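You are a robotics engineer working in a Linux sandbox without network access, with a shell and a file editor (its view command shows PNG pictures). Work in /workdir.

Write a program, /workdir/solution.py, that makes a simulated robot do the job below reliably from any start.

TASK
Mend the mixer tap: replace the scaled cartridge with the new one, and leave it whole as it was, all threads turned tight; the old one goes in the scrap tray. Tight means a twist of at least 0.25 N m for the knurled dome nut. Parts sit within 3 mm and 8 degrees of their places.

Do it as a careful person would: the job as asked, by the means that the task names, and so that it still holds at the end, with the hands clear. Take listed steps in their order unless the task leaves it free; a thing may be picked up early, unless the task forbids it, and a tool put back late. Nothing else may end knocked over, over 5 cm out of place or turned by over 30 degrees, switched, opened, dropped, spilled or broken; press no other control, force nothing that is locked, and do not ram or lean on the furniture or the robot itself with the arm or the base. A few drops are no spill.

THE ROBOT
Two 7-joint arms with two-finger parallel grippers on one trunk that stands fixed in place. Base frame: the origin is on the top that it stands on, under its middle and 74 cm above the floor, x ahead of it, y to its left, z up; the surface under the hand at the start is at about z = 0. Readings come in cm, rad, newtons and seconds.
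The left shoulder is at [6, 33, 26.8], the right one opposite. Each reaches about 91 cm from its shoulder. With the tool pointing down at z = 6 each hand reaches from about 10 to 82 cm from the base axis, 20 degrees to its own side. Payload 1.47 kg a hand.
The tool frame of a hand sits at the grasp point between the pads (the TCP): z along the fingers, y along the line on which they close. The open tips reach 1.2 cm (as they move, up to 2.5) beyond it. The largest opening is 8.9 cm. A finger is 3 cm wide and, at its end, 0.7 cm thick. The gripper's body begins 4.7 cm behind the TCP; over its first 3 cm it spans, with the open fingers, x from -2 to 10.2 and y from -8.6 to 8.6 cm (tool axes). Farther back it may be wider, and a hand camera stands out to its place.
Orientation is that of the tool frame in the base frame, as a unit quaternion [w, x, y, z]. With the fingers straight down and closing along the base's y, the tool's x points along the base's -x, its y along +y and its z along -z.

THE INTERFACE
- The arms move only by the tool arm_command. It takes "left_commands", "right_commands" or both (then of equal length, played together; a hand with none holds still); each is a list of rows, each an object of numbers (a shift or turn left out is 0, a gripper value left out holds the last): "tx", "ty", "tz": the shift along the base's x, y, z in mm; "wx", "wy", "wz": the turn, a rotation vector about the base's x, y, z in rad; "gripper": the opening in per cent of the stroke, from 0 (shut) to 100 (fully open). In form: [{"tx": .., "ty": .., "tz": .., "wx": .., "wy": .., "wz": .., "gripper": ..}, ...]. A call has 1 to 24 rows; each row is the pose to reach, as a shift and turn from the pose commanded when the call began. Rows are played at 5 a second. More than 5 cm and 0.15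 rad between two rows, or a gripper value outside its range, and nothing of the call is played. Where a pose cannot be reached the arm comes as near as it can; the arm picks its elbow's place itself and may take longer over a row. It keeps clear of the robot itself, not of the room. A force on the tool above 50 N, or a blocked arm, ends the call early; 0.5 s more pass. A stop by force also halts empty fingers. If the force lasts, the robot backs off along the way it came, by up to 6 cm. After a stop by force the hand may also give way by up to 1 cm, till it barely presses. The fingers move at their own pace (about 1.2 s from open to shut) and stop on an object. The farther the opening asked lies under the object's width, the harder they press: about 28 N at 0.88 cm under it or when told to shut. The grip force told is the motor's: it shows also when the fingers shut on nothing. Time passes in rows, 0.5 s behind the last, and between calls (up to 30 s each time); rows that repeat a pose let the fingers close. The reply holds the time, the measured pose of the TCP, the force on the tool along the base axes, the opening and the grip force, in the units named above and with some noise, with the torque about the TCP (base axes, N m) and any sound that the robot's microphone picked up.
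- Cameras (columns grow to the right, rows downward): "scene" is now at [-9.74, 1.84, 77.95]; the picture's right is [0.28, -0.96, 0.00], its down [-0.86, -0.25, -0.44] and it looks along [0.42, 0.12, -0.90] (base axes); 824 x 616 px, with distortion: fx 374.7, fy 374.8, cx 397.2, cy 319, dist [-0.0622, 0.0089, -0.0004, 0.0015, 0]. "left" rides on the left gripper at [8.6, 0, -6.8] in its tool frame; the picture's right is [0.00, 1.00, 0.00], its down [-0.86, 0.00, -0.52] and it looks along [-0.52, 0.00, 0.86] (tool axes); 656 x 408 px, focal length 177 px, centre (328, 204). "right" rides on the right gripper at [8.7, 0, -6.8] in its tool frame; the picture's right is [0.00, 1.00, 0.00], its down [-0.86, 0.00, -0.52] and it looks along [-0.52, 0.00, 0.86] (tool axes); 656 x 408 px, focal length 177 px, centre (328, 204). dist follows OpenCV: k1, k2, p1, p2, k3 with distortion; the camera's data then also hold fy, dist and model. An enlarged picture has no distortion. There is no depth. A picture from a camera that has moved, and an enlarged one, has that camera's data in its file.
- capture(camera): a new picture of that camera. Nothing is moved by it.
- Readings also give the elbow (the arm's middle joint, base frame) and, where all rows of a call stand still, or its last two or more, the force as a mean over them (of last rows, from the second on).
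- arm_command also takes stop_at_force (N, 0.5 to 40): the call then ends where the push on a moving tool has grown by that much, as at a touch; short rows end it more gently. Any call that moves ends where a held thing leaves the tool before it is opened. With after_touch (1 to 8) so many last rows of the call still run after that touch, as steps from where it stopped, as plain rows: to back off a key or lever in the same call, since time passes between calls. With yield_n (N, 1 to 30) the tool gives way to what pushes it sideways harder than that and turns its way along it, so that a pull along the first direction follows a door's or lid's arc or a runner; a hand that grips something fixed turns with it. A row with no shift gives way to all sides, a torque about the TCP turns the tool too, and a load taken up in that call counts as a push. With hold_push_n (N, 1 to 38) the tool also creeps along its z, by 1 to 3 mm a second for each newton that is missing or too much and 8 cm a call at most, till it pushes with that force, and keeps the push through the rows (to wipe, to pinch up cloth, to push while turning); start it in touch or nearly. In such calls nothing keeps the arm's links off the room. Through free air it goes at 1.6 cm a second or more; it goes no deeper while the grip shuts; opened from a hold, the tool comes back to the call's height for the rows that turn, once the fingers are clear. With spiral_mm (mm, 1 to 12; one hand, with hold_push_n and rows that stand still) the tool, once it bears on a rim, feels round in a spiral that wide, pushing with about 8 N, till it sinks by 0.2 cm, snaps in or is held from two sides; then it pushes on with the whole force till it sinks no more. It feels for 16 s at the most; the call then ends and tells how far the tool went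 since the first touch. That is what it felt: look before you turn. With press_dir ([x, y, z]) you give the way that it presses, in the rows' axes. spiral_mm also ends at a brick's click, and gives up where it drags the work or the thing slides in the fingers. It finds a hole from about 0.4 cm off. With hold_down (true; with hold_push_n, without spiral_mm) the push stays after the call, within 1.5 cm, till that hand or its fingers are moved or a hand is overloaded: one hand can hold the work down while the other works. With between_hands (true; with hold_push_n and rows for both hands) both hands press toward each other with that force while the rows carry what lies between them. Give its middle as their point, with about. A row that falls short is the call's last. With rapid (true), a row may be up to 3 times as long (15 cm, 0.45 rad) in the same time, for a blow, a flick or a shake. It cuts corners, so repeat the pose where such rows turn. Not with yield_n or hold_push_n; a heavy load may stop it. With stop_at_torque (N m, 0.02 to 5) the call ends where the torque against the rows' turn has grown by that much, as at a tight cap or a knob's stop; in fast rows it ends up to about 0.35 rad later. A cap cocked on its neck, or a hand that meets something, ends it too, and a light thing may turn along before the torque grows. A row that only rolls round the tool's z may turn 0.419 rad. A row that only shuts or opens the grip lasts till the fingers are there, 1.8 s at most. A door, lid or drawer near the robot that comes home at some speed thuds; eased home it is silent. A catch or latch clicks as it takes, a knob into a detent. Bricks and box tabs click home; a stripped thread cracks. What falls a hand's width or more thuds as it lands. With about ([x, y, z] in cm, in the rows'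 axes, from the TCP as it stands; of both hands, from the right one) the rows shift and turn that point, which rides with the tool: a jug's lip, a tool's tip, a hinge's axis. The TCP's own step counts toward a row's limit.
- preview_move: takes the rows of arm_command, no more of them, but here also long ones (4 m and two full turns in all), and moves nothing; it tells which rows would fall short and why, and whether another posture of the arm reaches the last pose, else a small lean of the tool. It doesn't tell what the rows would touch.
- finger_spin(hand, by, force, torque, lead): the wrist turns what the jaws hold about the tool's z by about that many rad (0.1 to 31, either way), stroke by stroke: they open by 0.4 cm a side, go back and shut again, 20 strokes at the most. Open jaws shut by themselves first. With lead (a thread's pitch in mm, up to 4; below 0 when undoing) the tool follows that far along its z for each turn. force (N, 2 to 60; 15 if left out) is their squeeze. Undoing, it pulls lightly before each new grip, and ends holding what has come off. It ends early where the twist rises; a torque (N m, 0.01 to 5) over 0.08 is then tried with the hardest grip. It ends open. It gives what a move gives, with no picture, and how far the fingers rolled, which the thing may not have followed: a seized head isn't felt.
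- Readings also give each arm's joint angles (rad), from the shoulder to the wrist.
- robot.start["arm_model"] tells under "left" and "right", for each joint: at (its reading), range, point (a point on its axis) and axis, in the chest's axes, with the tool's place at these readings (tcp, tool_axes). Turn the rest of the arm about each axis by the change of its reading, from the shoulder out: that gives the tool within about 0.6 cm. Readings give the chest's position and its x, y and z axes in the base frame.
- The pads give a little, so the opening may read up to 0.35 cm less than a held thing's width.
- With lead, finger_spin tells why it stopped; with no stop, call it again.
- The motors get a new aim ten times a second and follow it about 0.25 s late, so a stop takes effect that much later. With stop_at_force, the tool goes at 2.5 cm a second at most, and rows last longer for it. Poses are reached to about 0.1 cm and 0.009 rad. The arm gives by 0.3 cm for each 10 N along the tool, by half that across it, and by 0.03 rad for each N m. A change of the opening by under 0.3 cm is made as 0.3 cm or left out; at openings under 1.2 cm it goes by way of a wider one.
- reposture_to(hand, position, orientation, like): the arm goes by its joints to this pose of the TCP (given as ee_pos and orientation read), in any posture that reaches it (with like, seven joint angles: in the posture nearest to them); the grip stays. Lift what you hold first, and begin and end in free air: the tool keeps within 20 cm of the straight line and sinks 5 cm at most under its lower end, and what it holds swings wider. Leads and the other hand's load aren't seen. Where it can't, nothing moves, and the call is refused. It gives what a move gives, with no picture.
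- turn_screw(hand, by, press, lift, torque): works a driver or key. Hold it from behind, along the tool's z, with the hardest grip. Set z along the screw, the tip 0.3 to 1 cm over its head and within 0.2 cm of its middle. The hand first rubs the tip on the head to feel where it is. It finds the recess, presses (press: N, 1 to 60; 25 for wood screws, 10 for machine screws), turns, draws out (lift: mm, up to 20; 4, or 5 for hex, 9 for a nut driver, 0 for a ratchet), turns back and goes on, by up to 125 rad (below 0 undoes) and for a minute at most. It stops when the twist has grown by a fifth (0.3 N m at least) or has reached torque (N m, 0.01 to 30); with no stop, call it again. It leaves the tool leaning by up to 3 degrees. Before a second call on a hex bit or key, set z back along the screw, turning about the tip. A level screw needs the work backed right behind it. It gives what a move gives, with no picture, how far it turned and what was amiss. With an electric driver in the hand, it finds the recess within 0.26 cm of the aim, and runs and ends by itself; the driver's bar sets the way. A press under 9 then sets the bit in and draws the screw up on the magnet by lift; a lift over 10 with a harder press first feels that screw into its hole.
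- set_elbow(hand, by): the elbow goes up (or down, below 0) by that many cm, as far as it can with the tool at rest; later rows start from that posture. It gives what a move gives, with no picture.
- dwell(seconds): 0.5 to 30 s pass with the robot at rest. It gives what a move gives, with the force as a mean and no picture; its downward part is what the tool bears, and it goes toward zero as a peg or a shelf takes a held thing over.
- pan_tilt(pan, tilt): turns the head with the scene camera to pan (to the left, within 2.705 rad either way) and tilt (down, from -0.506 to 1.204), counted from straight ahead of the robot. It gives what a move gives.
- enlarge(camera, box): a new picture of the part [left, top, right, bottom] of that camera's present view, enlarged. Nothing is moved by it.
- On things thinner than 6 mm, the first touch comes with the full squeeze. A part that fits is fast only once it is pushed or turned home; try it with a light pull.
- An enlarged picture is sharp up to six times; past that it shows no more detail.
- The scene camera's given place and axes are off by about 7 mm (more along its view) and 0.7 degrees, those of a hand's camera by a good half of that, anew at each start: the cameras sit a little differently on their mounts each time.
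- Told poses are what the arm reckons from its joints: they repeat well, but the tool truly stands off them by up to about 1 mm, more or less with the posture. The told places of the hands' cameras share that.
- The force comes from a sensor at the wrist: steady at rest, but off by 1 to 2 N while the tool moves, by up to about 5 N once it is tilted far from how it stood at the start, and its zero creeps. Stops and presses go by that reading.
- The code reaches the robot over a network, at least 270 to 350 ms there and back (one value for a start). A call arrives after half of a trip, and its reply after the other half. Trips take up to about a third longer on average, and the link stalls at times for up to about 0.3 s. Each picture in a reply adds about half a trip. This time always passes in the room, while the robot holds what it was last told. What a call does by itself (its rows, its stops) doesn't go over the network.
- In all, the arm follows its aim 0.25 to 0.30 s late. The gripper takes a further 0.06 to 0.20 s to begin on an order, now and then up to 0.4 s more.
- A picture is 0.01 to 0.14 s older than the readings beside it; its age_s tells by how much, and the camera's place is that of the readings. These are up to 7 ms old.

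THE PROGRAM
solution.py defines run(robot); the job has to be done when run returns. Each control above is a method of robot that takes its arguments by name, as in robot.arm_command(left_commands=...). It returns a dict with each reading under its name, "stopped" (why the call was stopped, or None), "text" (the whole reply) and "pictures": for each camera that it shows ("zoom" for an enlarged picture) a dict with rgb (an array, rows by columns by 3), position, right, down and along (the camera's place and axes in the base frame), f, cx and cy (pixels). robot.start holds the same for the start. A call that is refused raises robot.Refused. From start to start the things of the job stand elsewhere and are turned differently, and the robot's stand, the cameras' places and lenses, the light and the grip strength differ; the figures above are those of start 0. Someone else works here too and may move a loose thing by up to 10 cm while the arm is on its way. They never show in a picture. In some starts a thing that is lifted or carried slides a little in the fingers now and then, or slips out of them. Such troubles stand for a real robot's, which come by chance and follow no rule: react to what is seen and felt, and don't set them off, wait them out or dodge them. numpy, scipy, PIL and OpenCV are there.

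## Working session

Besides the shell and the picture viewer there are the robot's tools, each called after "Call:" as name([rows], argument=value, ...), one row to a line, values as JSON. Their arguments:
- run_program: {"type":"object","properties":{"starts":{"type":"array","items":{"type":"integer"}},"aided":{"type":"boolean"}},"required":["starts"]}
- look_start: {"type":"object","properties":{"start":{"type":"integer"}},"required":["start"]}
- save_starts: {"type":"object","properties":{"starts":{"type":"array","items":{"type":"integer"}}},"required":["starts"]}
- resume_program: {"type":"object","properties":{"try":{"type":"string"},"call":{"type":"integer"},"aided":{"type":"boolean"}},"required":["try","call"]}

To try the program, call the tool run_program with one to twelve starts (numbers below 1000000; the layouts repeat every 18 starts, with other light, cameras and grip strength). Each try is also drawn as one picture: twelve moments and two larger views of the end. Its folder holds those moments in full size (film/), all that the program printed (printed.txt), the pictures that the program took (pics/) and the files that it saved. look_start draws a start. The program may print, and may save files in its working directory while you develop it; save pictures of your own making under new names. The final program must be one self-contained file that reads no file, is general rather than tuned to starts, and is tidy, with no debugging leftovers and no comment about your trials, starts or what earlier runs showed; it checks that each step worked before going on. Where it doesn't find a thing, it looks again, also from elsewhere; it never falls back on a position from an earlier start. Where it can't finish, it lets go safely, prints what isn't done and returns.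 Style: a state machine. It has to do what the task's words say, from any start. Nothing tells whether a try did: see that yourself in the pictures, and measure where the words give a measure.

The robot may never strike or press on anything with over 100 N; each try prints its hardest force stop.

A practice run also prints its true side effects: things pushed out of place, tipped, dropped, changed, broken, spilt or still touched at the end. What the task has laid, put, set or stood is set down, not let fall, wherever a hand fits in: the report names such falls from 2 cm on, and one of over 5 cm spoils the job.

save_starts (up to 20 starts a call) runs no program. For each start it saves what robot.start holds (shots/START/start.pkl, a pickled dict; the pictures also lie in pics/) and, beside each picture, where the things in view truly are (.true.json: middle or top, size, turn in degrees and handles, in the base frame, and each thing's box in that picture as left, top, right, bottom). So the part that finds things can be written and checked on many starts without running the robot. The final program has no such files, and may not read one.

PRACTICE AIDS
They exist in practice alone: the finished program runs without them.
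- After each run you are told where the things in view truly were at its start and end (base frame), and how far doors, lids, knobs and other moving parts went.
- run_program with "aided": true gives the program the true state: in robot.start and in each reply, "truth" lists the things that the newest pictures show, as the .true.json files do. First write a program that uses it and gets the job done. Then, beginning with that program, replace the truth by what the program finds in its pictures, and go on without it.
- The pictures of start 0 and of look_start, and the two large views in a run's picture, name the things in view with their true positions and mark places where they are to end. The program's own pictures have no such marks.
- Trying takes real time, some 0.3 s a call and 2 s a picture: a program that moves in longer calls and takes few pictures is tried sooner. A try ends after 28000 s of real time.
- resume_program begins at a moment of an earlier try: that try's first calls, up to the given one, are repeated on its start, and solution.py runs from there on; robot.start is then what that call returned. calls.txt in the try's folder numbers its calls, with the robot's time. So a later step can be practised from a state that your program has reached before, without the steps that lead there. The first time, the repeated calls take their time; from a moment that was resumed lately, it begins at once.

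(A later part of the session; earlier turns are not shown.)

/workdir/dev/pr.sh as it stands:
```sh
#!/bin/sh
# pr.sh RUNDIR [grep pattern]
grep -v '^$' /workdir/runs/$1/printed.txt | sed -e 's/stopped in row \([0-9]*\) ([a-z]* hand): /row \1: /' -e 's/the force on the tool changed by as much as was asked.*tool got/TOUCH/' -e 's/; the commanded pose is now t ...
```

```bash
cd /workdir; cat src/f_eyes.py
```

```text
# ---------------------------------------------------------------- seeing

CAMERAS = ("scene", "left", "right")
SEARCH_STEP = {"leaflet": 2.0, "whole": 1.0, "tray": 1.0}
MISTAKEN_TURNS = {"old": range(30, 180, 30), "new": range(30, 180, 30), "tray": [90]}
FAINT, CREDIBLE, SURE, CERTAIN = 0.25, 0.45, 0.58, 0.7


class Sighting(NamedTuple):
    merit: float
    pose: np.ndarray

    def bears_out(self, pose):
        return self.merit > FAINT and alike(self.pose, pose, 1.2, 0.2)


class Eyes:
    """Takes pictures and measures the things in them."""

    def __init__(self, link, room):
        self.link, self.room = link, room
        self.arms = {arm.side: arm for arm in room.arms}
        self.first = dict(link.pictures)
        self.mounts = {side: inverse(arm.pose) @ camera_pose(self.first[side]) for side, arm in self.arms.items()}
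        self.corrections = dict.fromkeys(CAMERAS, np.eye(4))
        self.calibrated = set()

    def wide(self, camera):
        if camera not in self.link.pictures:
            self.link.pictures[camera] = self.link.call("capture", camera=camera)["pictures"][camera]
        return View(self.link.pictures[camera], self.corrections[camera])

    def foreseen(self, side, tool):
        """The geometry of a hand camera's view with the tool at a pose."""
        return View(self.first[side], self.corrections[side], tool @ self.mounts[side])

    def close_up(self, camera, points, margin):
        """An enlarged view of some points with a margin round them."""
        view = self.wide(camera) if camera == "scene" else self.foreseen(camera, self.arms[camera].pose)
        pixels = np.clip(view.project(points), 0, view.size)
        spans = np.ptp(pixels, axis=0) / 2 + margin * view.scale(points.mean(0))
        half = view.size * np.clip((spans / view.size).max(), 1 / 12, 0.5)
        if half[0] > 0.4 * view.size[0]:
            return self.wide(camera)
        centre = np.clip((pixels.max(0) + pixels.min(0)) / 2, half, view.size - half)
        reply = self.link.call("enlarge", camera=camera, box=np.r_[centre - half, centre + half].tolist())
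        return View(reply["pictures"]["zoom"], self.corrections[camera])

    def examine(self, name, camera, guess):
        """What a close-up shows of a thing near a guess."""
        view = self.close_up(camera, carry(guess, SHAPES[name].corners), 2.0)
        sight = self.on_the_tap if name in PARTS and self.room.over_tap(guess) else self.on_the_table
        merit, pose = sight(name, view, guess)
        twins = [pose @ turn(z=angle) for angle in ALIKE_TURNS.get(name, [0])]
        return Sighting(merit, min(twins, key=lambda each: apart(each, guess)[1]))

    def on_the_table(self, name, view, guess):
        shape, step, hidden = SHAPES[name], SEARCH_STEP.get(name, 0.5), self.room.hider(name)
        search = Search(view, shape, hidden)

        def merit(fit):
            return fit.support * search.tint(fit.pose)[0]

        offsets = step * np.arange(-4, 5)
        places = self.room.ground(carry(guess, shape.middle) + grid(offsets, offsets, [0]), name)
        starts = [pose for _, pose in search.best_in(RESTS[name], places, step)]
        level = (0.8 * step, 0.8 * step, 0.2 if name in ("whole", "leaflet") else 0.06, 0.01, 0.01, 0.1)
        fit = best_fit(shape, view, starts, [level], hidden, lambda each: merit(each) * each.count ** 0.25)
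        starts = [fit.pose @ turn(z=np.radians(angle)) for angle in (0, *MISTAKEN_TURNS.get(name, ()))]
        spreads = [level] + [(0.4, 0.4, 0.3, 0.15, 0.15, 0.1)] * (name in PARTS)
        fit = best_fit(shape, view, starts, spreads, hidden, merit)
        return Sighting(merit(fit) ** (2 if shape.chrome else 1), fit.pose)

    def on_the_tap(self, name, view, guess):
        def merit(fit):
            return fit.support ** 2 * min(1.0, fit.count / 50)

        slack, seat = 0.02 if view.scale(place_of(guess)) > 20 else 0.5, self.room.seat(name)
        bases = [seat @ shift(z=height) for height in np.arange(0, 3.1, 0.75)]
        if apart(guess, seat)[0] > 0.8:
            bases.append(guess)
        turns = np.radians({"lever": (0, -25, 25), "nut": [0]}.get(name, (0, 45, 90, 135)))
        spreads = [(slack, slack, 0.35, 0, 0, 0.15), (0.2, 0.2, 0.2, 0.05, 0.05, 0.1), (0.4, 0.4, 0.4, 0.2, 0.2, 0.1)]
        starts = [base @ turn(z=angle) for base in bases for angle in turns]
        fit = best_fit(SHAPES[name], view, starts, spreads, self.room.hider(name), merit)
        return Sighting(merit(fit), fit.pose)

    def seek(self, name, near):
        """The best sighting of a thing in the present views of all cameras; near is where it was last, or None."""
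        step, guesses = SEARCH_STEP.get(name, 0.5), []
        places = self.room.ground(self.room.open_mat(step), name)
        if name in PARTS and near is not None and self.room.over_tap(near, 8):
            guesses += [(-2.0, (side, self.room.seat(name))) for side in self.calibrated]
        for camera in CAMERAS:
            search = Search(self.wide(camera), SHAPES[name], self.room.hider(name))
            trust = 0.1 * (camera in self.calibrated) - 0.05 * (camera == "scene")
            guesses += [(-score - trust, (camera, pose))
                        for score, pose in search.guesses(RESTS[name], places, step, 5) if score > 0.25]
        best = Sighting(0.0, np.eye(4))
        for camera, pose in cheapest(guesses)[:4]:
            best = max(best, self.examine(name, camera, pose), key=lambda sighting: sighting.merit)
            if best.merit > CERTAIN:
                break
        return best

    def scan(self, name, view):
        """A search for a part in what a view shows of the table."""
        hidden = self.room.hider(name)
        return Search(view, SHAPES[name], lambda _, points: hidden(view, points) | (self.room.mat.margin(points) == 0))

    def oddest(self, scans, tried):
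        """The place, but for some, where several scans show most of what may be a lost part; or None."""
        around_tap = carry(self.room.poses["tap"], grid(np.arange(-6, 7), np.arange(-12, 7), np.arange(4, 19, 1.5)))
        places = np.r_[self.room.open_mat(0.5) + [0, 0, 2], around_tap]
        for place in tried:
            places = places[np.linalg.norm((places - place)[:, :2], axis=1) > 5]
        oddness = sum(scan.oddness(3.0)[scan.view.cells(places)] for scan in scans) - 0.02 * places[:, 2]
        return places[oddness.argmax()] if oddness.max() > 0.3 else None

    def has_sight_of(self, arm, name):
        """Whether nothing stands between a hand's camera and a thing."""
        points = carry(self.room.poses[name], SHAPES[name].points)
        return self.room.hider(name)(self.foreseen(arm.side, arm.pose), points).mean() < 0.4

    def shows_mat(self, side, points):
        """Whether a hand's camera sees the mat at those of some points that it can see."""
        view = self.wide(side)
        pixels = view.project(points)
        seen = view.shows(pixels) & ~self.room.hider()(view, points)
        return (view.sample(view.colours["green"], pixels)[seen] < 0.5).sum() < 0.12 * len(points)

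    def measure_load(self, arm):
        """Measures how a part lies between the fingers; tells whether that could be seen."""
        name = arm.held
        view = self.close_up(arm.side, carry(arm.load_pose, SHAPES[name].corners), 1.5)
        tool = view.told @ inverse(self.mounts[arm.side])
        twist = 0.03 if name == "lever" else 0.0
        spreads = [(0.04, 0.02, 0.3, 0, 0.005, twist), (0.25, 0.04, 0.25, 0.01, 0.08, twist),
                   (0.5, 0.04, 0.5, 0.02, 0.25, twist)]
        fit = best_fit(SHAPES[name], view, [tool @ inverse(arm.hold.tool)], spreads, self.room.hider(name),
                       lambda fit: fit.support, tool @ shift(z=1.3))
        if fit.support > CREDIBLE:
            arm.hold = arm.hold._replace(tool=inverse(fit.pose) @ tool)
        return fit.support > CREDIBLE

    def calibrate(self, side, shape, shots):
        """Finds the error of a camera's mount from some (view, hider) of the tap, and gives the tap's pose."""
        first = standing(*self.room.poses["tap"][:2, 3], 0, yaw_of(self.room.poses["tap"]))
        poses = [Fit(shape, view, first, (1.0, 1.0, 0.5, 0.01, 0.01, 0.04), hidden).pose for view, hidden in shots]
        errors, spread = np.zeros(10), np.array([0.4, 0.4, 0.4, 0.01, 0.01, 0.01, 2.0, 2.0, 0.03, 0.1])

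        def misses(trial):
            for trace in traces:
                trace.view.correct(shift(*trial[:3]) @ turn(*trial[3:6]))
            return np.concatenate([(trace.offsets(first @ standing(*trial[6:])) - targets) * weights * 4 / trace.noise
                                   for trace, (targets, weights) in zip(traces, matches)] + [trial / spread])

        for slack in (0.1, 0.08, 0.04):
            traces = [Trace(view, shape, pose, hidden, 4 * slack) for (view, hidden), pose in zip(shots, poses)]
            matches = [trace.nearest(np.zeros(len(trace.points)), slack) for trace in traces]
            errors = least_squares(misses, errors, x_scale=spread, loss="soft_l1").x
            misses(errors)
            poses = [first @ standing(*errors[6:])] * len(shots)
        if ramp(np.concatenate([weights for _, weights in matches]), 0.2, 0.5).mean() < 0.55:
            raise Setback("the views of the tap do not agree")
        self.corrections[side] = shift(*errors[:3]) @ turn(*errors[3:6])
        self.calibrated.add(side)
        return poses[0]
```

```bash
cd /workdir; sed -n 1,250p src/g_hands.py
```

```text
# ---------------------------------------------------------------- handling

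TRIES = 12
MOST_PUSH = 40.0
GIVE = 0.013


class Hands:
    """What the arms can do: go about, look for things, take parts, set them down and press them."""

    def __init__(self, link, room, eyes):
        self.link, self.room, self.eyes = link, room, eyes
        self.main, self.missed = room.arms[0], []

    # going about

    def check(self, arm, stopped=None):
        """Raises a setback where the load has gone or a move met something."""
        if arm.held and (arm.opening < arm.hold.width - 0.55 or "left the tool" in (stopped or "")):
            name = arm.held
            self.link.call("dwell", seconds=2.0)
            if arm.opening < 0.4:
                self.room.last_seen[name], arm.held, arm.hold = arm.load_pose, None, None
                raise Setback(f"the {NAMES[name]} slipped out of the fingers")
            arm.hold = arm.hold._replace(width=arm.opening, square=False)
            raise Setback(f"the {NAMES[name]} shifted in the fingers")
        if stopped:
            raise Setback(f"a move was stopped: {stopped}")

    def move(self, arm, goal, step=3.0, **options):
        self.check(arm, arm.line(goal, step, **options))

    def feel(self, arm, goal, force, step=0.3):
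        """Moves slowly toward a pose; tells whether something was met on the way."""
        stopped = arm.line(goal, step, stop_at_force=force)
        met = "as much as was asked" in (stopped or "")
        self.check(arm, None if met else stopped)
        return met

    def settle(self, arm, joints=None):
        gap = self.room.gap(moved_balls(arm.aim, arm.end_balls(arm.opening)))
        arm.settle(np.clip(gap / 2, 0.15, 1.5), joints)
        self.check(arm)

    def travel(self, arm, goal, opening=None, then=()):
        """Takes a hand to a pose, if there is a clear way and it can then go on to some more poses."""
        legs = self.room.path(arm, goal, max(arm.opening, opening or 0))
        if legs is None or not arm.can_follow([*legs[0], *legs[1], *then], opening):
            return False
        for leg in legs:
            while stage := self.room.stage(arm, leg):
                self.check(arm, arm.play(stage, opening))
                self.settle(arm)
                leg = leg[len(stage):]
        if apart(arm.pose, goal)[0] > 0.5:
            raise Setback("the arm fell short of its goal")
        return True

    def travel_to_any(self, arm, goals, opening=None):
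        return any(self.travel(arm, goal, opening) for goal in itertools.islice(goals, TRIES))

    def back_away(self, arm):
        """Shifts or rolls a hand that cannot be raised, toward where it has more room."""
        room, balls, guard = self.room, arm.end_balls(arm.opening), guard_balls(arm.opening)

        def room_over(tool):
            rising = np.vstack([moved_balls(shift(z=rise) @ tool, balls) for rise in (2, 4, 6, 9, 12)])
            return room.gap(rising), room.robot_gap(arm, moved_balls(tool, balls), moved_balls(tool, guard))

        for _ in range(6):
            least = min(0.0, room.gap(moved_balls(arm.aim, balls)) - 0.05)
            if arm.aim[2, 3] > 30 or (room_over(arm.aim)[0] > least and arm.can_follow([shift(z=8) @ arm.aim])):
                return
            tools = [shift(*step) @ arm.aim for step in circle(1.5, count=8)]
            tools += [arm.aim @ turn(z=roll) for roll in (-0.4, 0.4)]
            tools = [tool for tool in tools if room.gap(moved_balls(tool, balls)) > least] + [arm.aim]
            arm.line(max(tools, key=lambda tool: np.minimum(room_over(tool), (0.5, 9)).sum()), 0.5, stop_at_force=5)

    def retire(self, arm, places):
        """Takes an arm up and out of the way of work at some places."""
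        for tool, joints in self.room.retreats(arm, places)[:TRIES]:
            if self.travel(arm, tool, STROKE):
                self.settle(arm, joints)
                return

    # looking

    def go_look(self, arm, points, rolls, stand):
        """Brings a hand's camera to where it sees some points, at one of some rolls and near a stand from them."""
        centre, hidden = points.mean(0) * [1, 1, 0], self.room.hider(without=arm)
        options = []
        for (rank, roll), change in itertools.product(enumerate(rolls), grid((0, -6, 6, 14), (0, -6, 6), (0, 4, 9))):
            tool = standing(*centre, arm.polar(centre)[1] + roll) @ shift(*change + stand) @ DOWN
            strain = self.room.strain(arm, tool, STROKE)
            if strain is not None and self.room.gap(moved_balls(tool, hand_balls(STROKE))) > 3:
                view = self.eyes.foreseen(arm.side, tool)
                seen = view.shows(view.project(points), 15) & ~hidden(view, points)
                options.append((strain + 8 * (1 - seen.mean()) + 0.2 * rank + 0.15 * np.linalg.norm(change), tool))
        return self.travel_to_any(arm, cheapest(options), STROKE)

    def outlooks(self, near):
        """Moves the cameras to one outlook after another, at first round a pose if there is one."""
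        yield
        height = 28 if {"tap", "leaflet"} <= self.room.poses.keys() else 36
        other = self.room.other(self.main)
        areas = [] if near is None else [(self.main, place_of(near))]
        areas += [(arm, arm.shoulder + circle(32, count=6)[i]) for i in (0, 1, -1) for arm in (self.main, other)]
        for arm, centre in areas:
            self.link.call("pan_tilt", pan=float(np.arctan2(centre[1], centre[0] + 10)), tilt=1.1)
            for roll in (0.0, 2.0, -2.0):
                points = self.room.ground(centre + np.r_[circle(8, count=8), circle(16, count=8)], "tap")
                if self.go_look(arm, points + [0, 0, 1.5], roll + np.array([0, 0.4, -0.4]), [10, 0, height]):
                    if height > 30:
                        self.room.mat.add(self.eyes.wide(arm.side))
                    yield
            if arm is other:
                self.retire(arm, [self.main.shoulder + [25, 0, 0], [25, 0, 0]])

    def inspect(self, name, pose, height):
        """What the working hand's camera shows of a thing near a pose, from a good place at some height."""
        points = carry(pose, SHAPES[name].points[::4])
        placed = self.go_look(self.main, points, np.radians([0, 45, -45, 90, -90, 135, -135]), [6, 0, height])
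        merit, pose = self.eyes.examine(name, self.main.side, pose)
        return Sighting(merit if placed else 0.7 * merit, pose)

    def look_round(self, name, place, scans):
        """What the working hand's camera shows of a part near a place from several sides, or else in some scans."""
        points, closer = place + np.r_[circle(7, count=8), circle(2, count=8)], []
        for roll in (-2.0, 0.0, 2.0):
            if self.go_look(self.main, points, roll + np.array([0, 0.5, -0.5]), [4, 0, 25]):
                closer.append(self.eyes.scan(name, self.eyes.close_up(self.main.side, points, 1.5)))
        searches = (closer + scans[::-1])[:3]
        swarm = Swarm(name, searches, place)
        single = self.eyes.examine(name, self.main.side, swarm.pose)
        if single.bears_out(swarm.pose):
            return Sighting(max(swarm.merit, single.merit) + 0.1, single.pose)
        return Sighting(swarm.merit * (len(searches) > 1), swarm.pose)

    def hunt(self, name, near):
        """Finds a lost part, however it lies: whatever shows that is not accounted for is looked at from all round."""
        middle, scans, tried = SHAPES[name].middle, [], []

        def fresh(place):
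            return place is not None and all(np.linalg.norm((place - each)[:2]) > 3 for each in tried)

        for count, _ in enumerate(self.outlooks(near)):
            scans.append(self.eyes.scan(name, self.eyes.wide(self.main.side)))
            sighting, leads = self.eyes.seek(name, near), []
            if sighting.merit > FAINT and fresh(carry(sighting.pose, middle)):
                leads.append(carry(sighting.pose, middle))
                if (sighting := self.inspect(name, sighting.pose, 24)).merit > SURE:
                    return sighting.pose
            if count > 0:
                leads.append(self.eyes.oddest(scans[-4:], tried))
            if count == 3:
                leads.append(place_of(self.room.seat("nut")))
            for place in filter(fresh, leads):
                sighting = self.look_round(name, place, scans)
                if sighting.merit > CREDIBLE:
                    return sighting.pose
                tried.append(place)
        raise Impasse(f"the {NAMES[name]} is nowhere to be seen")

    def search(self, name, near):
        """Looks for a thing everywhere and from many places."""
        if name in PARTS and self.main.side in self.eyes.calibrated:
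            return self.hunt(name, near)
        for count, _ in enumerate(self.outlooks(near)):
            sighting = self.eyes.seek(name, near)
            if sighting.merit > max(CREDIBLE, 0.6 - 0.05 * count):
                return sighting.pose
        raise Impasse(f"the {NAMES[name]} is nowhere to be seen")

    def find(self, name, arm=None):
        """Measures a thing with an arm's camera where it should be, or else searches for it."""
        room = self.room
        expected = room.last_seen[name] = room.poses.pop(name, room.last_seen.get(name))
        self.note(name, self.eyes.examine(name, arm.side, expected) if arm else Sighting(0.0, expected), expected)

    def look_at(self, name, height):
        """Takes the working hand to a good view of a thing, and measures it anew."""
        expected = self.room.poses[name]
        self.note(name, self.inspect(name, expected, height), expected)

    def note(self, name, sighting, expected):
        good = sighting.merit > CREDIBLE or sighting.bears_out(expected)
        self.room.poses[name] = sighting.pose if good else self.search(name, expected)

    def calibrate(self, arm, name):
        """Looks at the tap from all round with an arm's camera to learn how that is mounted; gives the tap's pose."""
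        tap, shots = self.room.poses["tap"], []
        points = carry(tap, SHAPES[name].points[::3])
        for roll, stand in ((-1.9, (-2, 4, 23)), (-0.6, (5, -4, 25)), (0.6, (-2, -4, 23)), (1.9, (5, 4, 25))):
            if self.go_look(arm, points, roll + np.array([0, 0.3, -0.3, 0.6, -0.6]), stand):
                hidden = self.room.hider(*("tap", *PARTS) if name == "whole" else ["tap"])
                for area in (circle(8, 1.0), circle(3, SHAPES[name].corners[:, 2].max() - 1.5)):
                    shots.append((self.eyes.close_up(arm.side, carry(tap, area), 1.5), hidden))
        if len(shots) < 4:
            raise Setback("the tap cannot be seen from enough sides")
        return self.eyes.calibrate(arm.side, SHAPES[name], shots)

    # taking

    def take(self, arm, name, rate):
        """Grips a part in the way that rates best, after a last look at it; tells whether there was a way."""
        for attempt in range(5):
            expected = self.room.poses[name]
            grips = self.room.grips(arm, name, expected, rate)
            for grip in itertools.islice((each for each in grips if self.untried(expected, each)), TRIES):
                tool = expected @ grip.tool
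                if self.travel(arm, tool @ shift(z=-HOVER), grip.width + SPARE_OPENING, then=[tool]):
                    break
            else:
                return False
            seated = self.room.on_tap(name) and self.room.misfit(name).aside < 1e-6
            worth_a_look = attempt == 0 or (attempt == 1 and self.eyes.has_sight_of(arm, name))
            if worth_a_look and not seated and tilt_of(expected) < 0.45:
                self.find(name, arm)
            if alike(tool, self.room.poses[name] @ grip.tool, 0.6, 0.15) and apart(arm.aim, tool)[0] < HOVER + 1:
                self.close_on(arm, name, grip)
                return True
        raise Setback(f"the {NAMES[name]} is not where it was seen")

    def untried(self, pose, grip):
        """Whether a grip is a square one, or unlike those that have missed."""
        return grip.square or not any(alike(pose @ grip.tool, tool, 1.0, 0.3) for tool in self.missed)

    def close_on(self, arm, name, grip):
        tool = self.room.poses[name] @ grip.tool
        self.move(arm, tool @ shift(z=-HOVER))
        met = self.feel(arm, tool, 6, step=1.0) and apart(arm.pose, tool)[0] > 0.25
        if not met:
            arm.grip(0)
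        self.room.last_seen[name] = self.room.poses.pop(name)
        if met or not -0.4 < arm.opening - grip.width < (0.4 if grip.square else 0.6):
            self.missed.append(tool)
            arm.grip(grip.width + SPARE_OPENING)
            self.move(arm, tool @ shift(z=-HOVER))
            raise Setback(f"the fingers missed the {NAMES[name]}")
        arm.held, arm.hold = name, grip

    def lift(self, arm):
        """Raises the load, gently while it is on the tap."""
        name, pose = arm.held, arm.load_pose
        rise = CLEAR_HEIGHT[name] + 0.5 - pose[2, 3] if self.room.over_tap(pose) else 0.0
        if rise > 0 and self.feel(arm, shift(z=rise) @ arm.aim, 10 if name == "nut" else MOST_PUSH):
            raise Setback(f"the {NAMES[name]} does not come off")
        self.move(arm, shift(z=1.0 if rise > 0 else 2.5) @ arm.aim, 1.0)
```

```bash
cd /workdir; sed -n 250,470p src/g_hands.py
```

```text
        self.move(arm, shift(z=1.0 if rise > 0 else 2.5) @ arm.aim, 1.0)

    # setting down

    def bring_over(self, arm, options, height):
        """Carries the load to some height over the best of some (strain, pose) within reach; gives that pose."""
        ranked = enumerate(itertools.islice(options, 3 * TRIES))
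        for pose in cheapest((strain + 0.1 * rank, pose) for rank, (strain, pose) in ranked)[:TRIES]:
            tool = pose @ arm.hold.tool
            if self.travel(arm, shift(z=height) @ tool, then=[tool]):
                return pose
        raise Setback(f"there is no way to bring the {NAMES[arm.held]} to its place")

    def lower(self, arm, pose, free):
        """Lowers the load to a pose till it touches, by feel from some height on; gives the height that is left."""
        self.eyes.measure_load(arm)
        tool = pose @ arm.hold.tool
        self.move(arm, shift(z=max(free, arm.aim[2, 3] - tool[2, 3])) @ tool)
        self.move(arm, shift(z=free) @ tool)
        self.feel(arm, shift(z=-1.0) @ tool, 4)
        return arm.pose[2, 3] - tool[2, 3]

    def release(self, arm):
        """Opens the fingers and draws the hand back."""
        name, opening = arm.held, arm.opening + SPARE_OPENING
        self.room.poses[name], arm.held, arm.hold = arm.load_pose, None, None
        arm.grip(opening)
        self.move(arm, arm.aim @ shift(z=-HOVER), 1.5)

    def set_down(self, arm, pose):
        name = arm.held
        if self.lower(arm, pose, 1.2) > 0.8:
            raise Setback(f"something is in the way of the {NAMES[name]}")
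        self.release(arm)
        self.find(name, arm)

    def park(self, arm, erect=True):
        """Sets the load on a bare place where the working hand can take it: as upright as can be, or as it lies."""
        name, grip = arm.held, arm.hold
        upright, level = stance(name, grip), level_stance(name, arm.load_pose)
        keep_level = upright is None or (not erect and clears_ground(level @ grip.tool, grip.width))
        pose = level if keep_level else upright
        spots = self.room.free_spots(self.main, name)
        for _ in range(4):
            options = self.room.placings(arm, name, grip, pose, spots, 2.5)
            placed = self.bring_over(arm, ((strain + self.outlay(name, each), each) for strain, each in options), 7.5)
            under = carry(placed, SHAPES[name].corners[::3]) * [1, 1, 0]
            if self.eyes.shows_mat(arm.side, (under[:, None] + circle(1.5, count=4)).reshape(-1, 3)):
                self.set_down(arm, placed)
                return
            spots = [spot for spot in spots if np.linalg.norm(spot[:2] - placed[:2, 3]) > 10]
        raise Setback(f"there is no bare place for the {NAMES[name]}")

    # getting a part into the right grip

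    def outlay(self, name, pose):
        """What it would cost the working hand to right a part that is left lying at a pose."""
        if tilt_of(pose) < LYING:
            return 0.0
        grip = next(self.room.grips(self.main, name, pose, partial(righting_cost, name)), None)
        return 50.0 if grip is None else righting_cost(name, grip)

    def fetch(self, name, rate):
        """Takes a part up in the working hand, after standing it elsewhere or otherwise as long as no grip rates."""
        for _ in range(6):
            if self.take(self.main, name, rate):
                self.lift(self.main)
                return
            self.rearrange(name)
        raise Setback(f"the {NAMES[name]} cannot be got into the right grip")

    def rearrange(self, name):
        """Gets a part to stand more upright or more in the open, with whichever hand can."""
        for action in (self.restand, self.shove):
            if action(self.main, name) or self.with_other_hand(action, name):
                if name not in self.room.poses:
                    self.find(name)
                return
        raise Setback(f"the {NAMES[name]} lies where no hand can get at it")

    def with_other_hand(self, action, name):
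        other = self.room.other(self.main)
        places = [place_of(pose) for pose in self.room.poses.values()]
        self.retire(self.main, [place_of(self.room.poses[each]) for each in ("tap", name)])
        try:
            if other.side not in self.eyes.calibrated:
                self.calibrate(other, "tap")
            return action(other, name)
        finally:
            if not other.held:
                self.retire(other, places + [place_of(pose) for pose in self.room.poses.values()])

    def restand(self, arm, name):
        """Takes a part and parks it as upright as can be; tells whether there was a way."""
        if not self.take(arm, name, partial(righting_cost, name)):
            return False
        self.lift(arm)
        self.park(arm)
        return True

    def shove(self, arm, name):
        """Pushes a part with the shut fingers to where there is more room; tells whether there was a way."""
        room = self.room
        for way in room.slides(arm, name):
            for start in itertools.islice(room.shoves(arm, name, way), 3):
                if self.travel(arm, start @ shift(z=-HOVER), 0, then=[start, shift(*way) @ start]):
                    room.last_seen[name] = shift(*way) @ room.poses.pop(name)
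                    if not self.feel(arm, start, 6, step=1.0):
                        self.feel(arm, shift(*way) @ start, 10)
                    self.move(arm, arm.aim @ shift(z=-HOVER), 1.5)
                    return True
        return False

    # pressing

    def press(self, arm, enough):
        """Pushes down step by step, giving way sideways, till enough(push) holds or the push is as hard as is safe."""
        zero, felt = arm.force_at_rest(), np.zeros(3)
        for _ in range(30):
            if enough(felt[2]) or felt[2] > MOST_PUSH:
                break
            sink = np.clip(0.03 * (MOST_PUSH + 2 - felt[2]), 0.05, 0.25 if arm.held else 0.12)
            self.check(arm, arm.play([shift(*GIVE * felt[:2], -sink) @ arm.aim] * 3))
            felt = arm.force - zero
        self.check(arm, arm.play([arm.pose] * 3))


# ---------------------------------------------------------------- turning the nut

PITCH, THREAD_LENGTH = 0.15, 0.6
MOST_TURNING = 45.0
SNUG_TWIST, ENOUGH_TWIST, FULL_TWIST = 0.1, 0.32, 0.42


class Strokes:
    """Turns the nut in the working hand by rolls of the wrist, following its thread, with a new grip for each roll."""

    def __init__(self, hands, way):
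        self.hands, self.arm, self.way = hands, hands.main, way
        self.axis, self.opening, self.done, self.turned = self.arm.aim, self.arm.opening + 1.1, 0.0, 0.0
        self.first, self.last = -self.room_to_roll(-way), self.room_to_roll(way)

    def room_to_roll(self, way):
        arm, room, tools = self.arm, self.hands.room, []
        rolls = way * np.arange(0.2, 5.5, 0.2)
        rolled = [self.axis @ turn(z=-roll) for roll in rolls if abs(arm.roll(self.axis) + roll) < 2.55]
        for tool, joints in zip(rolled, arm.course(rolled)):
            if room.strain(arm, tool, self.opening) is None or room.link_gap(arm, joints) < 0.3:
                break
            tools.append(tool)
        while tools and not arm.can_follow(tools, self.opening):
            del tools[-2:]
        return 0.2 * len(tools)

    def pose(self, done, turned):
        """The tool's pose when a stroke has gone so far, and the nut has been turned by so much in all."""
        rise = min(THREAD_LENGTH, turned * PITCH / (2 * np.pi))
        return shift(z=self.way * rise) @ self.axis @ turn(z=-self.way * done)

    def roll(self, goal, step, **options):
        """Rolls the wrist to a place in the stroke, with the nut if it is held; tells whether the twist stopped it."""
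        if self.last - self.first < 0.55:
            raise Setback("the hand has no room to turn the dome nut")
        held, middle = bool(self.arm.held), (self.first + self.last) / 2
        gains = np.linspace(0, goal - self.done, 2 + int(abs(goal - self.done) / step))[1:]
        stopped = self.arm.play([self.pose(self.done + gain, self.turned + held * gain) for gain in gains], **options)
        done = middle + wrapped(self.way * (yaw_of(self.arm.aim) - yaw_of(self.axis)) - middle)
        self.done, self.turned = done, self.turned + held * (done - self.done)
        if stopped == "out of reach":
            self.first, self.last = (self.first, done - 0.25) if gains[0] > 0 else (done + 0.25, self.last)
            return self.roll(np.clip(done, self.first, self.last), step)
        twisted = "torque grew" in (stopped or "")
        self.hands.check(self.arm, None if twisted else stopped)
        return twisted

    def grip_anew(self):
        arm, room, grip = self.arm, self.hands.room, self.arm.hold
        room.poses["nut"], arm.held, arm.hold = arm.load_pose, None, None
        arm.grip(self.opening)
        self.roll(self.first, 0.4)
        arm.grip(0)
        room.last_seen["nut"], arm.held, arm.hold = room.poses.pop("nut"), "nut", grip

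    def undo(self):
        """Turns till a light pull, free of any side load, lifts the nut; tells whether it came to that."""
        arm = self.arm
        while self.turned < MOST_TURNING:
            self.roll(self.last, 0.4)
            self.hands.move(arm, shift(*GIVE * arm.force_at_rest()[:2]) @ arm.aim)
            if not self.hands.feel(arm, shift(z=1.0) @ arm.aim, 8, step=0.1):
                return True
            self.hands.move(arm, self.pose(self.done, self.turned))
            self.grip_anew()
        return False

    def tighten(self):
        """Runs the nut down, then turns on in small steps till it is tight; gives the twist that it withstood."""
        zero = np.median([self.twist_at(self.done) for _ in range(3)])
        while self.turned < MOST_TURNING:
            twisted = self.roll(self.last, 0.07, stop_at_torque=0.2)
            if self.done > self.last - 0.35:
                self.grip_anew()
            elif twisted:
                twists = []
                while len(twists) < 3 or (SNUG_TWIST < np.median(twists[-3:]) < FULL_TWIST and len(twists) < 11):
                    twists.append(self.twist_at(self.done + 0.03) - zero)
                if (twist := np.median(twists[-5:] if len(twists) == 11 else twists[-3:])) > ENOUGH_TWIST:
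                    return twist
        return 0.0

    def twist_at(self, goal):
        self.roll(goal, 0.1)
        return self.arm.reading("moment")[2]
```

```bash
cd /workdir; cat src/h_job.py
```

```text
# ---------------------------------------------------------------- the job

MOST_VISITS = 7
STEPS = {"survey": "finding the things", "measure_tap": "measuring the tap", "remove_lever": "taking the lever off",
         "remove_nut": "undoing the dome nut", "scrap_old": "putting the scaled cartridge in the tray",
         "fit_cartridge": "fitting the new cartridge", "fit_nut": "setting the dome nut on",
         "tighten_nut": "tightening the dome nut", "fit_lever": "setting the lever on",
         "latch_lever": "pressing the lever home", "inspect": "the last look"}


class Job:
    """A state machine: each state is a method that does one step, checks it and names the next state."""

    def __init__(self, robot):
        self.link = Link(robot)
        self.room = Room([Arm(self.link, side) for side in ("right", "left")])
        self.eyes = Eyes(self.link, self.room)
        self.hands = Hands(self.link, self.room, self.eyes)
        self.mended = False

    @property
    def arm(self):
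        return self.hands.main

    def run(self):
        state, visits, shaken = "survey", Counter(), False
        while state != "done" and visits[state] < MOST_VISITS:
            visits[state] += 1
            try:
                if shaken:
                    self.take_stock()
                state, shaken = getattr(self, state)(), False
            except Setback as setback:
                print(f"Setback in {STEPS[state]}: {setback}.")
                shaken = True
            except Impasse as impasse:
                print(f"Giving up in {STEPS[state]}: {impasse}.")
                break
        self.withdraw()
        if state == "done":
            print("The tap is mended.")
        else:
            print("Not done:", "; ".join(list(STEPS.values())[list(STEPS).index(state):]))

    def empty(self, arm):
        """Lets go of a part where it sits on the tap, else sets it down on the mat."""
        pose = arm.load_pose
        if self.room.over_tap(pose) and pose[2, 3] < SEAT_HEIGHT[arm.held] + 0.8:
            self.hands.release(arm)
        else:
            self.hands.lift(arm)
            self.hands.park(arm, erect=False)

    def take_stock(self):
        """After a setback: empties the hands and finds the things that have gone."""
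        for arm in self.room.arms:
            self.hands.back_away(arm)
            if arm.held:
                self.empty(arm)
        lost = [name for name in (*PARTS, "tray") if name not in self.room.poses]
        if lost and "tap" in self.room.poses:
            self.hands.look_at("leaflet", 34)
            for name in lost:
                self.hands.find(name)

    def withdraw(self):
        """Leaves both hands empty and clear of the things."""
        for arm in self.room.arms:
            try:
                if arm.held:
                    self.empty(arm)
            except (Setback, Impasse):
                if arm.held:
                    arm.line(shift(z=-arm.aim[2, 3]) @ arm.aim, 0.5, stop_at_force=4)
                    arm.held = None
                    arm.grip(arm.opening + SPARE_OPENING)
            if arm.aim[2, 3] < 30:
                arm.line(shift(z=30 - arm.aim[2, 3]) @ arm.aim, stop_at_force=10)

    def fetch_to_fit(self, name):
        """Takes a part in a grip with which it can be fitted, holds it over the tap and lowers it till it touches."""
        def rate(grip):
            return next(self.room.seatings(self.arm, name, grip), [None])[0] if grip.square else None

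        self.hands.fetch(name, rate)
        rim = CLEAR_HEIGHT[name] - SEAT_HEIGHT[name]
        seat = self.hands.bring_over(self.arm, self.room.seatings(self.arm, name, self.arm.hold), rim + 1.5)
        return self.hands.lower(self.arm, seat, rim + 0.6)

    def take_nut_to_turn(self):
        """Grips the nut on the tap where the hand has room to roll both ways."""
        def rate(grip):
            tools = [self.room.poses["nut"] @ grip.tool @ turn(z=roll) for roll in (-0.8, -0.4, 0.4, 0.8)]
            return sum(3 for tool in tools if self.room.strain(self.arm, tool, grip.width + 1.1, ["nut"]) is None)

        if not self.hands.take(self.arm, "nut", lambda grip: rate(grip) if grip.square else None):
            raise Setback("the dome nut is out of reach")

    def height_left(self, name):
        return self.arm.load_pose[2, 3] - SEAT_HEIGHT[name]

    def feel_for_hole(self):
        stopped = self.arm.play([self.arm.aim] * 3, hold_push_n=8, spiral_mm=3)
        self.hands.check(self.arm, stopped if "left the tool" in (stopped or "") else None)

    def let_go_and_look(self, name):
        self.hands.release(self.arm)
        self.hands.find(name, self.arm)

    def sits(self, name, up):
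        return self.room.on_tap(name) and self.room.misfit(name).within(up)

    # the states

    def survey(self):
        room = self.room
        for camera in CAMERAS:
            room.mat.add(self.eyes.wide(camera))
        for name in ("leaflet", "whole", "tray", "new"):
            if name not in room.poses:
                self.hands.find(name)
        room.set_tap(room.poses.pop("whole"))
        return "measure_tap"

    def measure_tap(self):
        room = self.room
        work = [place_of(room.poses[name]) for name in ("tap", "tap", "tap", "tray", "new")]
        self.hands.main, idle = sorted(room.arms, key=lambda arm: sum(
            max(0, 25 - reach, reach - 58) + 0.01 * abs(reach - 40) for reach, _ in map(arm.polar, work)))
        self.hands.retire(idle, work)
        room.set_tap(self.hands.calibrate(self.arm, "whole"))
        self.hands.look_at("leaflet", 34)
        return "remove_lever"

    def remove_lever(self):
        if self.room.on_tap("lever"):
            self.hands.fetch("lever", lambda grip: 0.0 if grip.square else 10.0)
            self.hands.park(self.arm)
        return "remove_nut"

    def remove_nut(self):
        if self.room.on_tap("nut"):
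            self.take_nut_to_turn()
            if not Strokes(self.hands, 1).undo():
                self.let_go_and_look("nut")
                raise Setback("the dome nut is still on its thread")
            self.hands.lift(self.arm)
            self.hands.park(self.arm)
        return "scrap_old"

    def scrap_old(self):
        room, arm = self.room, self.arm

        def placings(grip):
            pose = level_stance("old", room.poses["old"] if "old" in room.poses else arm.load_pose)
            return room.placings(arm, "old", grip, pose, room.tray_spots(), 0.5)

        if not room.in_tray("old"):
            self.hands.fetch("old", lambda grip: next(placings(grip), [None])[0])
            for _ in range(3):
                tray = room.poses["tray"]
                pose = self.hands.bring_over(arm, placings(arm.hold), 7.5)
                sighting = self.eyes.examine("tray", arm.side, tray)
                if sighting.merit < CREDIBLE:
                    room.last_seen["tray"] = room.poses.pop("tray")
                    raise Setback("the scrap tray is not where it was")
                room.poses["tray"] = sighting.pose
                if apart(tray, sighting.pose)[0] < 0.5:
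                    break
            self.hands.set_down(arm, pose)
            if not room.in_tray("old"):
                raise Setback("the scaled cartridge is not in the tray")
        return "inspect" if self.mended else "fit_cartridge"

    def fit_cartridge(self):
        if not self.sits("new", 0.2):
            if self.fetch_to_fit("new") > 2.6:
                self.feel_for_hole()
            if self.height_left("new") > 2.6:
                raise Setback("the new cartridge does not find the bore")
            self.hands.press(self.arm, lambda push: push > 25 and self.height_left("new") < 0.15)
            self.let_go_and_look("new")
            if not self.sits("new", 0.2):
                raise Setback("the new cartridge is not down in its seat")
        return "fit_nut"

    def fit_nut(self):
        if not self.sits("nut", 0.8):
            if self.fetch_to_fit("nut") > 0.85:
                self.feel_for_hole()
            self.let_go_and_look("nut")
            if not self.sits("nut", 0.8):
                raise Setback("the dome nut does not sit square on its thread")
        return "tighten_nut"

    def tighten_nut(self):
        room = self.room
        room.poses["nut"] = shift(z=room.misfit("nut").up) @ room.seat("nut")
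        self.take_nut_to_turn()
        twist = Strokes(self.hands, -1).tighten()
        self.let_go_and_look("nut")
        if twist < ENOUGH_TWIST or not self.sits("nut", 0.35):
            print("The dome nut did not run down tight; it is taken off again.")
            return "remove_nut"
        print(f"The dome nut withstands {twist:.2f} N m.")
        return "fit_lever"

    def fit_lever(self):
        if not self.sits("lever", 0.6):
            if self.fetch_to_fit("lever") > 1.0:
                self.feel_for_hole()
            self.let_go_and_look("lever")
            if not self.sits("lever", 0.6):
                raise Setback("the lever does not sit on the stem")
        return "latch_lever"

    def latch_lever(self):
        room, arm = self.room, self.arm
        top = room.seat("lever") @ shift(z=2.56 + tip_reach(0))
        tools = cheapest((strain if strain is None else strain + abs(np.sin(yaw)), tool)
                         for yaw in np.radians(range(0, 360, 30)) for tool in [top @ turn(z=yaw) @ DOWN]
                         for strain in [room.strain(arm, tool, 0, ["lever"])])
        if not self.hands.travel_to_any(arm, [shift(z=2.5) @ tool for tool in tools]):
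            raise Setback("the lever is out of reach")
        arm.grip(0)
        self.link.sounds.clear()
        if self.hands.feel(arm, shift(z=-3.0) @ arm.aim, 3):
            self.hands.press(arm, lambda push: self.link.heard("snap"))
        self.hands.move(arm, shift(z=2.5) @ arm.aim)
        arm.grip(STROKE)
        self.hands.find("lever", arm)
        if not (self.link.heard("snap") or self.lever_holds()) or not self.sits("lever", 0.2):
            return "fit_lever"
        self.mended = True
        return "inspect"

    def lever_holds(self):
        """Tries the lever with a light pull."""
        if not self.hands.take(self.arm, "lever", lambda grip: 0.0 if grip.square else None):
            raise Setback("the lever is out of reach")
        start, zero = self.arm.aim, self.arm.force_at_rest()
        for rise in np.arange(0.04, 0.3, 0.04):
            self.arm.play([shift(z=rise) @ start] * 3)
            pull = zero[2] - self.arm.force[2]
            if pull > 3.5:
                break
        self.hands.feel(self.arm, start, 8, step=0.1)
        self.let_go_and_look("lever")
        return pull > 3.5 and not self.link.heard("pop")

    def inspect(self):
        self.hands.look_at("old", 22)
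        sighting = self.eyes.examine("tray", self.arm.side, self.room.poses["tray"])
        if sighting.merit > CREDIBLE:
            self.room.poses["tray"] = sighting.pose
        return "done" if self.room.in_tray("old") else "scrap_old"


def run(robot):
    Job(robot).run()
```

```bash
cd /workdir; dev/pr.sh 034_start1 | grep -v 'stroke done' | sed -n '/DROP nut/,$p' | cut -c1-190 | head -70
```

```text
[126 t227] DROP nut [-3.63 -3.89 17.19] -> [-14.95  -3.78   1.31] (180, [0.0, 2.6], 160)
[126 t227] == take_stock cpu 21
[132 t235]   examine leaflet left merit 0.75 at [52.64  6.28  0.16] yaw -130 tilt 1 | err [ 0.13  0.11 -0.08] -0deg truetilt 0
[135 t235]   examine nut left merit 0.11 at [33.93 22.58  9.35] yaw -45 tilt 0 | err [13.23 -7.92  9.35] -0deg truetilt 180 BAD
[136 t235]   examine nut left merit 0.69 at [20.88 30.5   2.57] yaw -0 tilt 180 | err [ 0.18 -0.    0.01] 0deg truetilt 180
[137 t235]   examine nut right merit 0.37 at [20.4  31.76  2.69] yaw -0 tilt 177 | err [-0.32  1.3   0.07] 0deg truetilt 180 BAD
[138 t235]   examine nut scene merit 0.53 at [21.42 30.55  2.56] yaw -0 tilt 180 | err [0.72 0.05 0.  ] -0deg truetilt 180 BAD
[138 t235]   seek nut merit 0.69
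[143 t251]   examine nut left merit 0.79 at [20.73 30.52  2.59] yaw -0 tilt 180 | err [0.03 0.02 0.02] -0deg truetilt 180
[144 t251]    preview: left hand would fall short: row 24 (row 24: the arm would meet the robot's body; short by 0.4 cm and 0.0 rad; no clear posture reaches the last pose from here; it does
[175 t300]   calibrated right 8 tap [33.95 22.6   0.  ] -45.2 [20.7, 30.5, 1.3] -87.0 [0.12 0.18 0.61] [0.43 0.13 0.61]
[183 t322]  right took nut lean 8 roll -1.8 w 5.28 square False
[184 t323]   park nut stance 180
[191 t345]   load nut seen True at [ 33.95 -19.    10.09] yaw -33 tilt 180 | err [-0.05 -0.    0.13] -0deg truetilt 179
[194 t350]     right stopped: row 6: TOUCH p [33.73, -18.48, 3.01] F [0.5, -0.3, 0.1] w 5.28
[194 t350]   lowered nut to [ 34.   -19.     2.56] left 0.14
[197 t354]   examine nut right merit 0.97 at [ 34.03 -19.     2.66] yaw -30 tilt 180 | err [0.03 0.   0.09] 0deg truetilt 180
[222 t405]  right took nut lean 30 roll 2.1 w 5.28 square False
[223 t406]   park nut stance 90
[224 t406]    preview: right hand would fall short: row 20 (row 20: the arm would meet the other arm; short by 0.8 cm and 0.035 rad; another posture of the arm reaches the last pose)
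[227 t420]     right stopped: row 1: the arm was blocked (forearm on something outside) p [25.62, -8.47, 15.48] F [1.1, -0.2, -2.0] w 5.28
[227 t420] Setback a move was stopped: row 1: the arm was blocked (forearm on something outside)
[227 t420] == take_stock cpu 55
[229 t422]     right stopped: row 3: the arm was blocked (forearm on something outside) p [25.3, -8.53, 15.84] F [1.0, 0.2, -2.0] w 5.28
[229 t422] Setback a move was stopped: row 3: the arm was blocked (forearm on something outside)
[229 t422] == take_stock cpu 55
[231 t424]   park nut stance 90
[232 t424]    preview: right hand would fall short: row 17 (row 17: the arm would meet the other arm; short by 1.9 cm and 0.052 rad; another posture of the arm reaches the last pose)
[232 t424] Setback there is no way to bring the dome nut to its place
[232 t424] == take_stock cpu 59
[234 t430]   park nut stance 90
[235 t430]    preview: right hand would fall short: row 18 (row 18: the arm would meet the other arm; short by 2.7 cm and 0.07 rad; another posture of the arm reaches the last pose)
[235 t430] Setback there is no way to bring the dome nut to its place
[235 t430] FAILED nut
[235 t430] END cpu 64
.                                                                                                                                                                                             
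```

```bash
cd /workdir; dev/pr.sh 034_start9 | grep -v 'stroke done' | sed -n '/244 t410/,$p' | cut -c1-190 | head -50; echo ======; dev/pr.sh 034_start3 | grep -v 'stroke done' | sed -n '/253 t411/,/299 t473/p' | cut -c1-190 | head -40; echo =====;  dev/pr.sh 034_start3 | sed -n '/520 t806/,$p' | cut -c1-190 | head -60
```

```text
[244 t410] DROP nut [-0.18 -0.48 18.27] -> [ 0.15  0.03 11.5 ] (0, [10.2, 12.8], 96)
[244 t410] == take_stock cpu 49
[250 t418]   examine leaflet right merit 0.97 at [51.14  5.59  0.03] yaw -38 tilt 0 | err [ 0.02 -0.35 -0.08] -0deg truetilt 0
[253 t418]   examine nut right merit 0.84 at [ 34.08 -22.74  10.23] yaw 45 tilt 1 | err [ 0.09 -0.12 -0.01] 0deg truetilt 0
[253 t418]   seek nut merit 0.84
[258 t428]   examine nut right merit 0.86 at [ 33.93 -22.73  10.2 ] yaw 45 tilt 0 | err [-0.07 -0.13 -0.  ] 0deg truetilt 0
[262 t433]   examine nut right merit 0.78 at [ 33.93 -22.73  10.21] yaw 45 tilt 0 | err [-0.07 -0.13  0.01] -0deg truetilt 0
[265 t439]  right took nut lean 0 roll -0.1 w 5.28 square True
[266 t441]     right stopped: row 3: TOUCH p [33.94, -22.71, 12.76] F [-0.2, 0.1, 0.3] w 5.28
[266 t441] Setback the dome nut does not come off
[266 t441] == take_stock cpu 53
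[273 t447]   examine nut right merit 0.76 at [ 33.93 -22.73  10.2 ] yaw 45 tilt 0 | err [-0.07 -0.13 -0.  ] 0deg truetilt 0
[276 t453]  right took nut lean 0 roll -0.1 w 5.28 square True
[277 t455]     right stopped: row 3: TOUCH p [33.88, -22.7, 12.76] F [0.0, 0.2, 0.4] w 5.28
[277 t455] Setback the dome nut does not come off
[277 t455] == take_stock cpu 53
[285 t462]   examine nut right merit 0.80 at [ 33.92 -22.73  10.24] yaw 45 tilt 0 | err [-0.08 -0.13  0.04] 0deg truetilt 0
[288 t468]  right took nut lean 0 roll -0.1 w 5.28 square True
[289 t470]     right stopped: row 3: TOUCH p [33.89, -22.7, 12.83] F [0.1, 0.2, 0.3] w 5.28
[289 t470] Setback the dome nut does not come off
[289 t470] == take_stock cpu 53
[296 t476]   examine nut right merit 0.80 at [ 33.92 -22.71  10.22] yaw 45 tilt 0 | err [-0.08 -0.11  0.02] 0deg truetilt 0
[299 t483]  right took nut lean 0 roll -0.1 w 5.28 square True
[300 t484]     right stopped: row 3: TOUCH p [33.92, -22.72, 12.8] F [-0.2, -0.1, 0.2] w 5.28
[300 t484] Setback the dome nut does not come off
[300 t484] FAILED nut
[300 t484] END cpu 54
.                                                                                                                                                                                             
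======
[253 t411] DROP nut [ 0.13  0.06 18.57] -> [ 0.03 -0.03 11.5 ] (0, [10.2, 12.8], -27)
[253 t411] == take_stock cpu 53
[259 t419]   examine leaflet right merit 0.76 at [52.82  4.75  0.33] yaw -69 tilt 1 | err [-0.11  0.16  0.11] -0deg truetilt 0
[262 t419]   examine nut right merit 0.79 at [23.01 14.98 10.32] yaw 0 tilt 1 | err [ 0.03 -0.02  0.07] 0deg truetilt 0
[262 t419]   seek nut merit 0.79
[267 t430]   examine nut right merit 0.89 at [22.98 15.04 10.21] yaw 0 tilt 0 | err [-0.02  0.04  0.01] -0deg truetilt 0
[272 t435]   examine nut right merit 0.91 at [22.98 15.04 10.18] yaw 0 tilt 0 | err [-0.02  0.04 -0.02] 0deg truetilt 0
[275 t441]  right took nut lean 0 roll 0.3 w 5.24 square True
[276 t443]     right stopped: row 3: TOUCH p [22.98, 15.01, 12.7] F [0.7, 1.2, 0.3] w 5.24
[276 t443] Setback the dome nut does not come off
[276 t443] == take_stock cpu 58
[283 t449]   examine nut right merit 0.91 at [22.97 15.04 10.18] yaw 0 tilt 0 | err [-0.03  0.04 -0.02] -0deg truetilt 0
[286 t455]  right took nut lean 0 roll 0.3 w 5.24 square True
[287 t456]     right stopped: row 3: TOUCH p [22.96, 15.1, 12.77] F [0.3, 0.9, 0.4] w 5.24
[287 t456] Setback the dome nut does not come off
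[287 t456] == take_stock cpu 58
[294 t462]   examine nut right merit 0.89 at [22.96 15.04 10.23] yaw 0 tilt 0 | err [-0.04  0.04  0.03] 0deg truetilt 0
[297 t468]  right took nut lean 0 roll 0.3 w 5.24 square True
[299 t473] RECOVERED nut
=====
[520 t806] DROP old [-0.41  1.5  12.46] -> [-0.47  1.47 14.  ] (0, [10.7, 17.2], 7)
[520 t806] == take_stock cpu 105
[526 t814]   examine leaflet right merit 0.78 at [52.82  4.79  0.28] yaw -69 tilt 1 | err [-0.1   0.17  0.12] -0deg truetilt 0
[529 t814]   examine old right merit 0.18 at [22.79 15.26  6.73] yaw -87 tilt 18 | err [ 1.3  -1.42 -4.52] 86deg truetilt 0 BAD
[530 t814]   examine old scene merit 0.40 at [26.64 20.63  1.  ] yaw 24 tilt 0 | err [ 4.14  4.13 -9.7 ] 17deg truetilt 0 BAD
[531 t814]   examine old scene merit 0.38 at [26.63 20.63  1.  ] yaw 23 tilt 0 | err [ 4.14  4.13 -9.7 ] 16deg truetilt 0 BAD
[532 t814]   examine old right merit 0.17 at [ 6.47 20.05  0.02] yaw -152 tilt 0 | err [-16.03   3.56 -10.68] 21deg truetilt 0 BAD
[532 t814]   seek old merit 0.40
[537 t829]   examine old right merit 0.07 at [24.21 20.21  2.74] yaw 91 tilt 90 | err [ 4.96  3.75 -9.69] 84deg truetilt 0 BAD
[552 t853]   swarm old n3 merit 0.55 [0.16 0.2  0.48] at [23.33 16.09 12.82] yaw 150 tilt 176 | err [ 0.65 -0.56 -4.39] -37deg truetilt 0 BAD
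[553 t853]   examine old right merit 0.29 at [22.26 16.74 12.66] yaw 151 tilt 166 | err [ 0.44 -0.12 -4.43] -36deg truetilt 0 BAD
[553 t853]   look_round old near [26.64 20.63  4.24] merit 0.55 at [23.33 16.09 12.82] yaw 150 tilt 176 | err [ 0.65 -0.56 -4.39] -37deg truetilt 0 BAD
[561 t875]  right took old lean 34 roll -0.6 w 3.6 square False
[562 t877]   park old stance 90
[571 t890]   load old seen False at [40.78 -4.18  9.18] yaw -167 tilt 90 | err [-0.62  3.75  2.25] 5deg truetilt 97 BAD
[574 t895]     right stopped: row 3: TOUCH p [40.77, -4.25, 3.73] F [0.4, 0.8, 0.6] w 3.56
[574 t895]   lowered old to [40.75 -4.16  1.73] left 1.07
[574 t895] Setback something is in the way of the scaled cartridge
[574 t895] == take_stock cpu 121
[576 t897]   park old stance 90
[581 t901]   load old seen False at [40.71 -4.13  9.18] yaw -167 tilt 90 | err [-0.69  3.69  2.05] 0deg truetilt 93 BAD
[584 t906]     right stopped: row 3: TOUCH p [40.77, -4.18, 3.6] F [0.5, 0.5, 0.9] w 3.56
[584 t906]   lowered old to [40.76 -4.16  1.73] left 0.94
[584 t906] Setback something is in the way of the scaled cartridge
[584 t906] == take_stock cpu 122
[586 t907]   park old stance 90
[592 t912]   load old seen False at [40.73 -4.19  9.2 ] yaw -167 tilt 90 | err [-0.67  3.74  1.87] -2deg truetilt 91 BAD
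[595 t917]     right stopped: row 3: TOUCH p [40.77, -4.23, 3.59] F [0.7, 0.9, 0.7] w 3.52
[595 t917]   lowered old to [40.73 -4.16  1.73] left 0.93
[595 t917] Setback something is in the way of the scaled cartridge
[595 t917] == take_stock cpu 124
[597 t919]   park old stance 90
[602 t923]   load old seen False at [40.74 -4.2   9.26] yaw -167 tilt 90 | err [-0.67  3.73  1.83] -3deg truetilt 90 BAD
[605 t928]     right stopped: row 3: TOUCH p [40.79, -4.28, 3.57] F [0.5, 0.5, 1.1] w 3.52
[605 t928]   lowered old to [40.74 -4.16  1.73] left 0.91
[605 t928] Setback something is in the way of the scaled cartridge
[605 t928] FAILED old
[605 t928] END cpu 125
.                                                                                                                                                                                             
```

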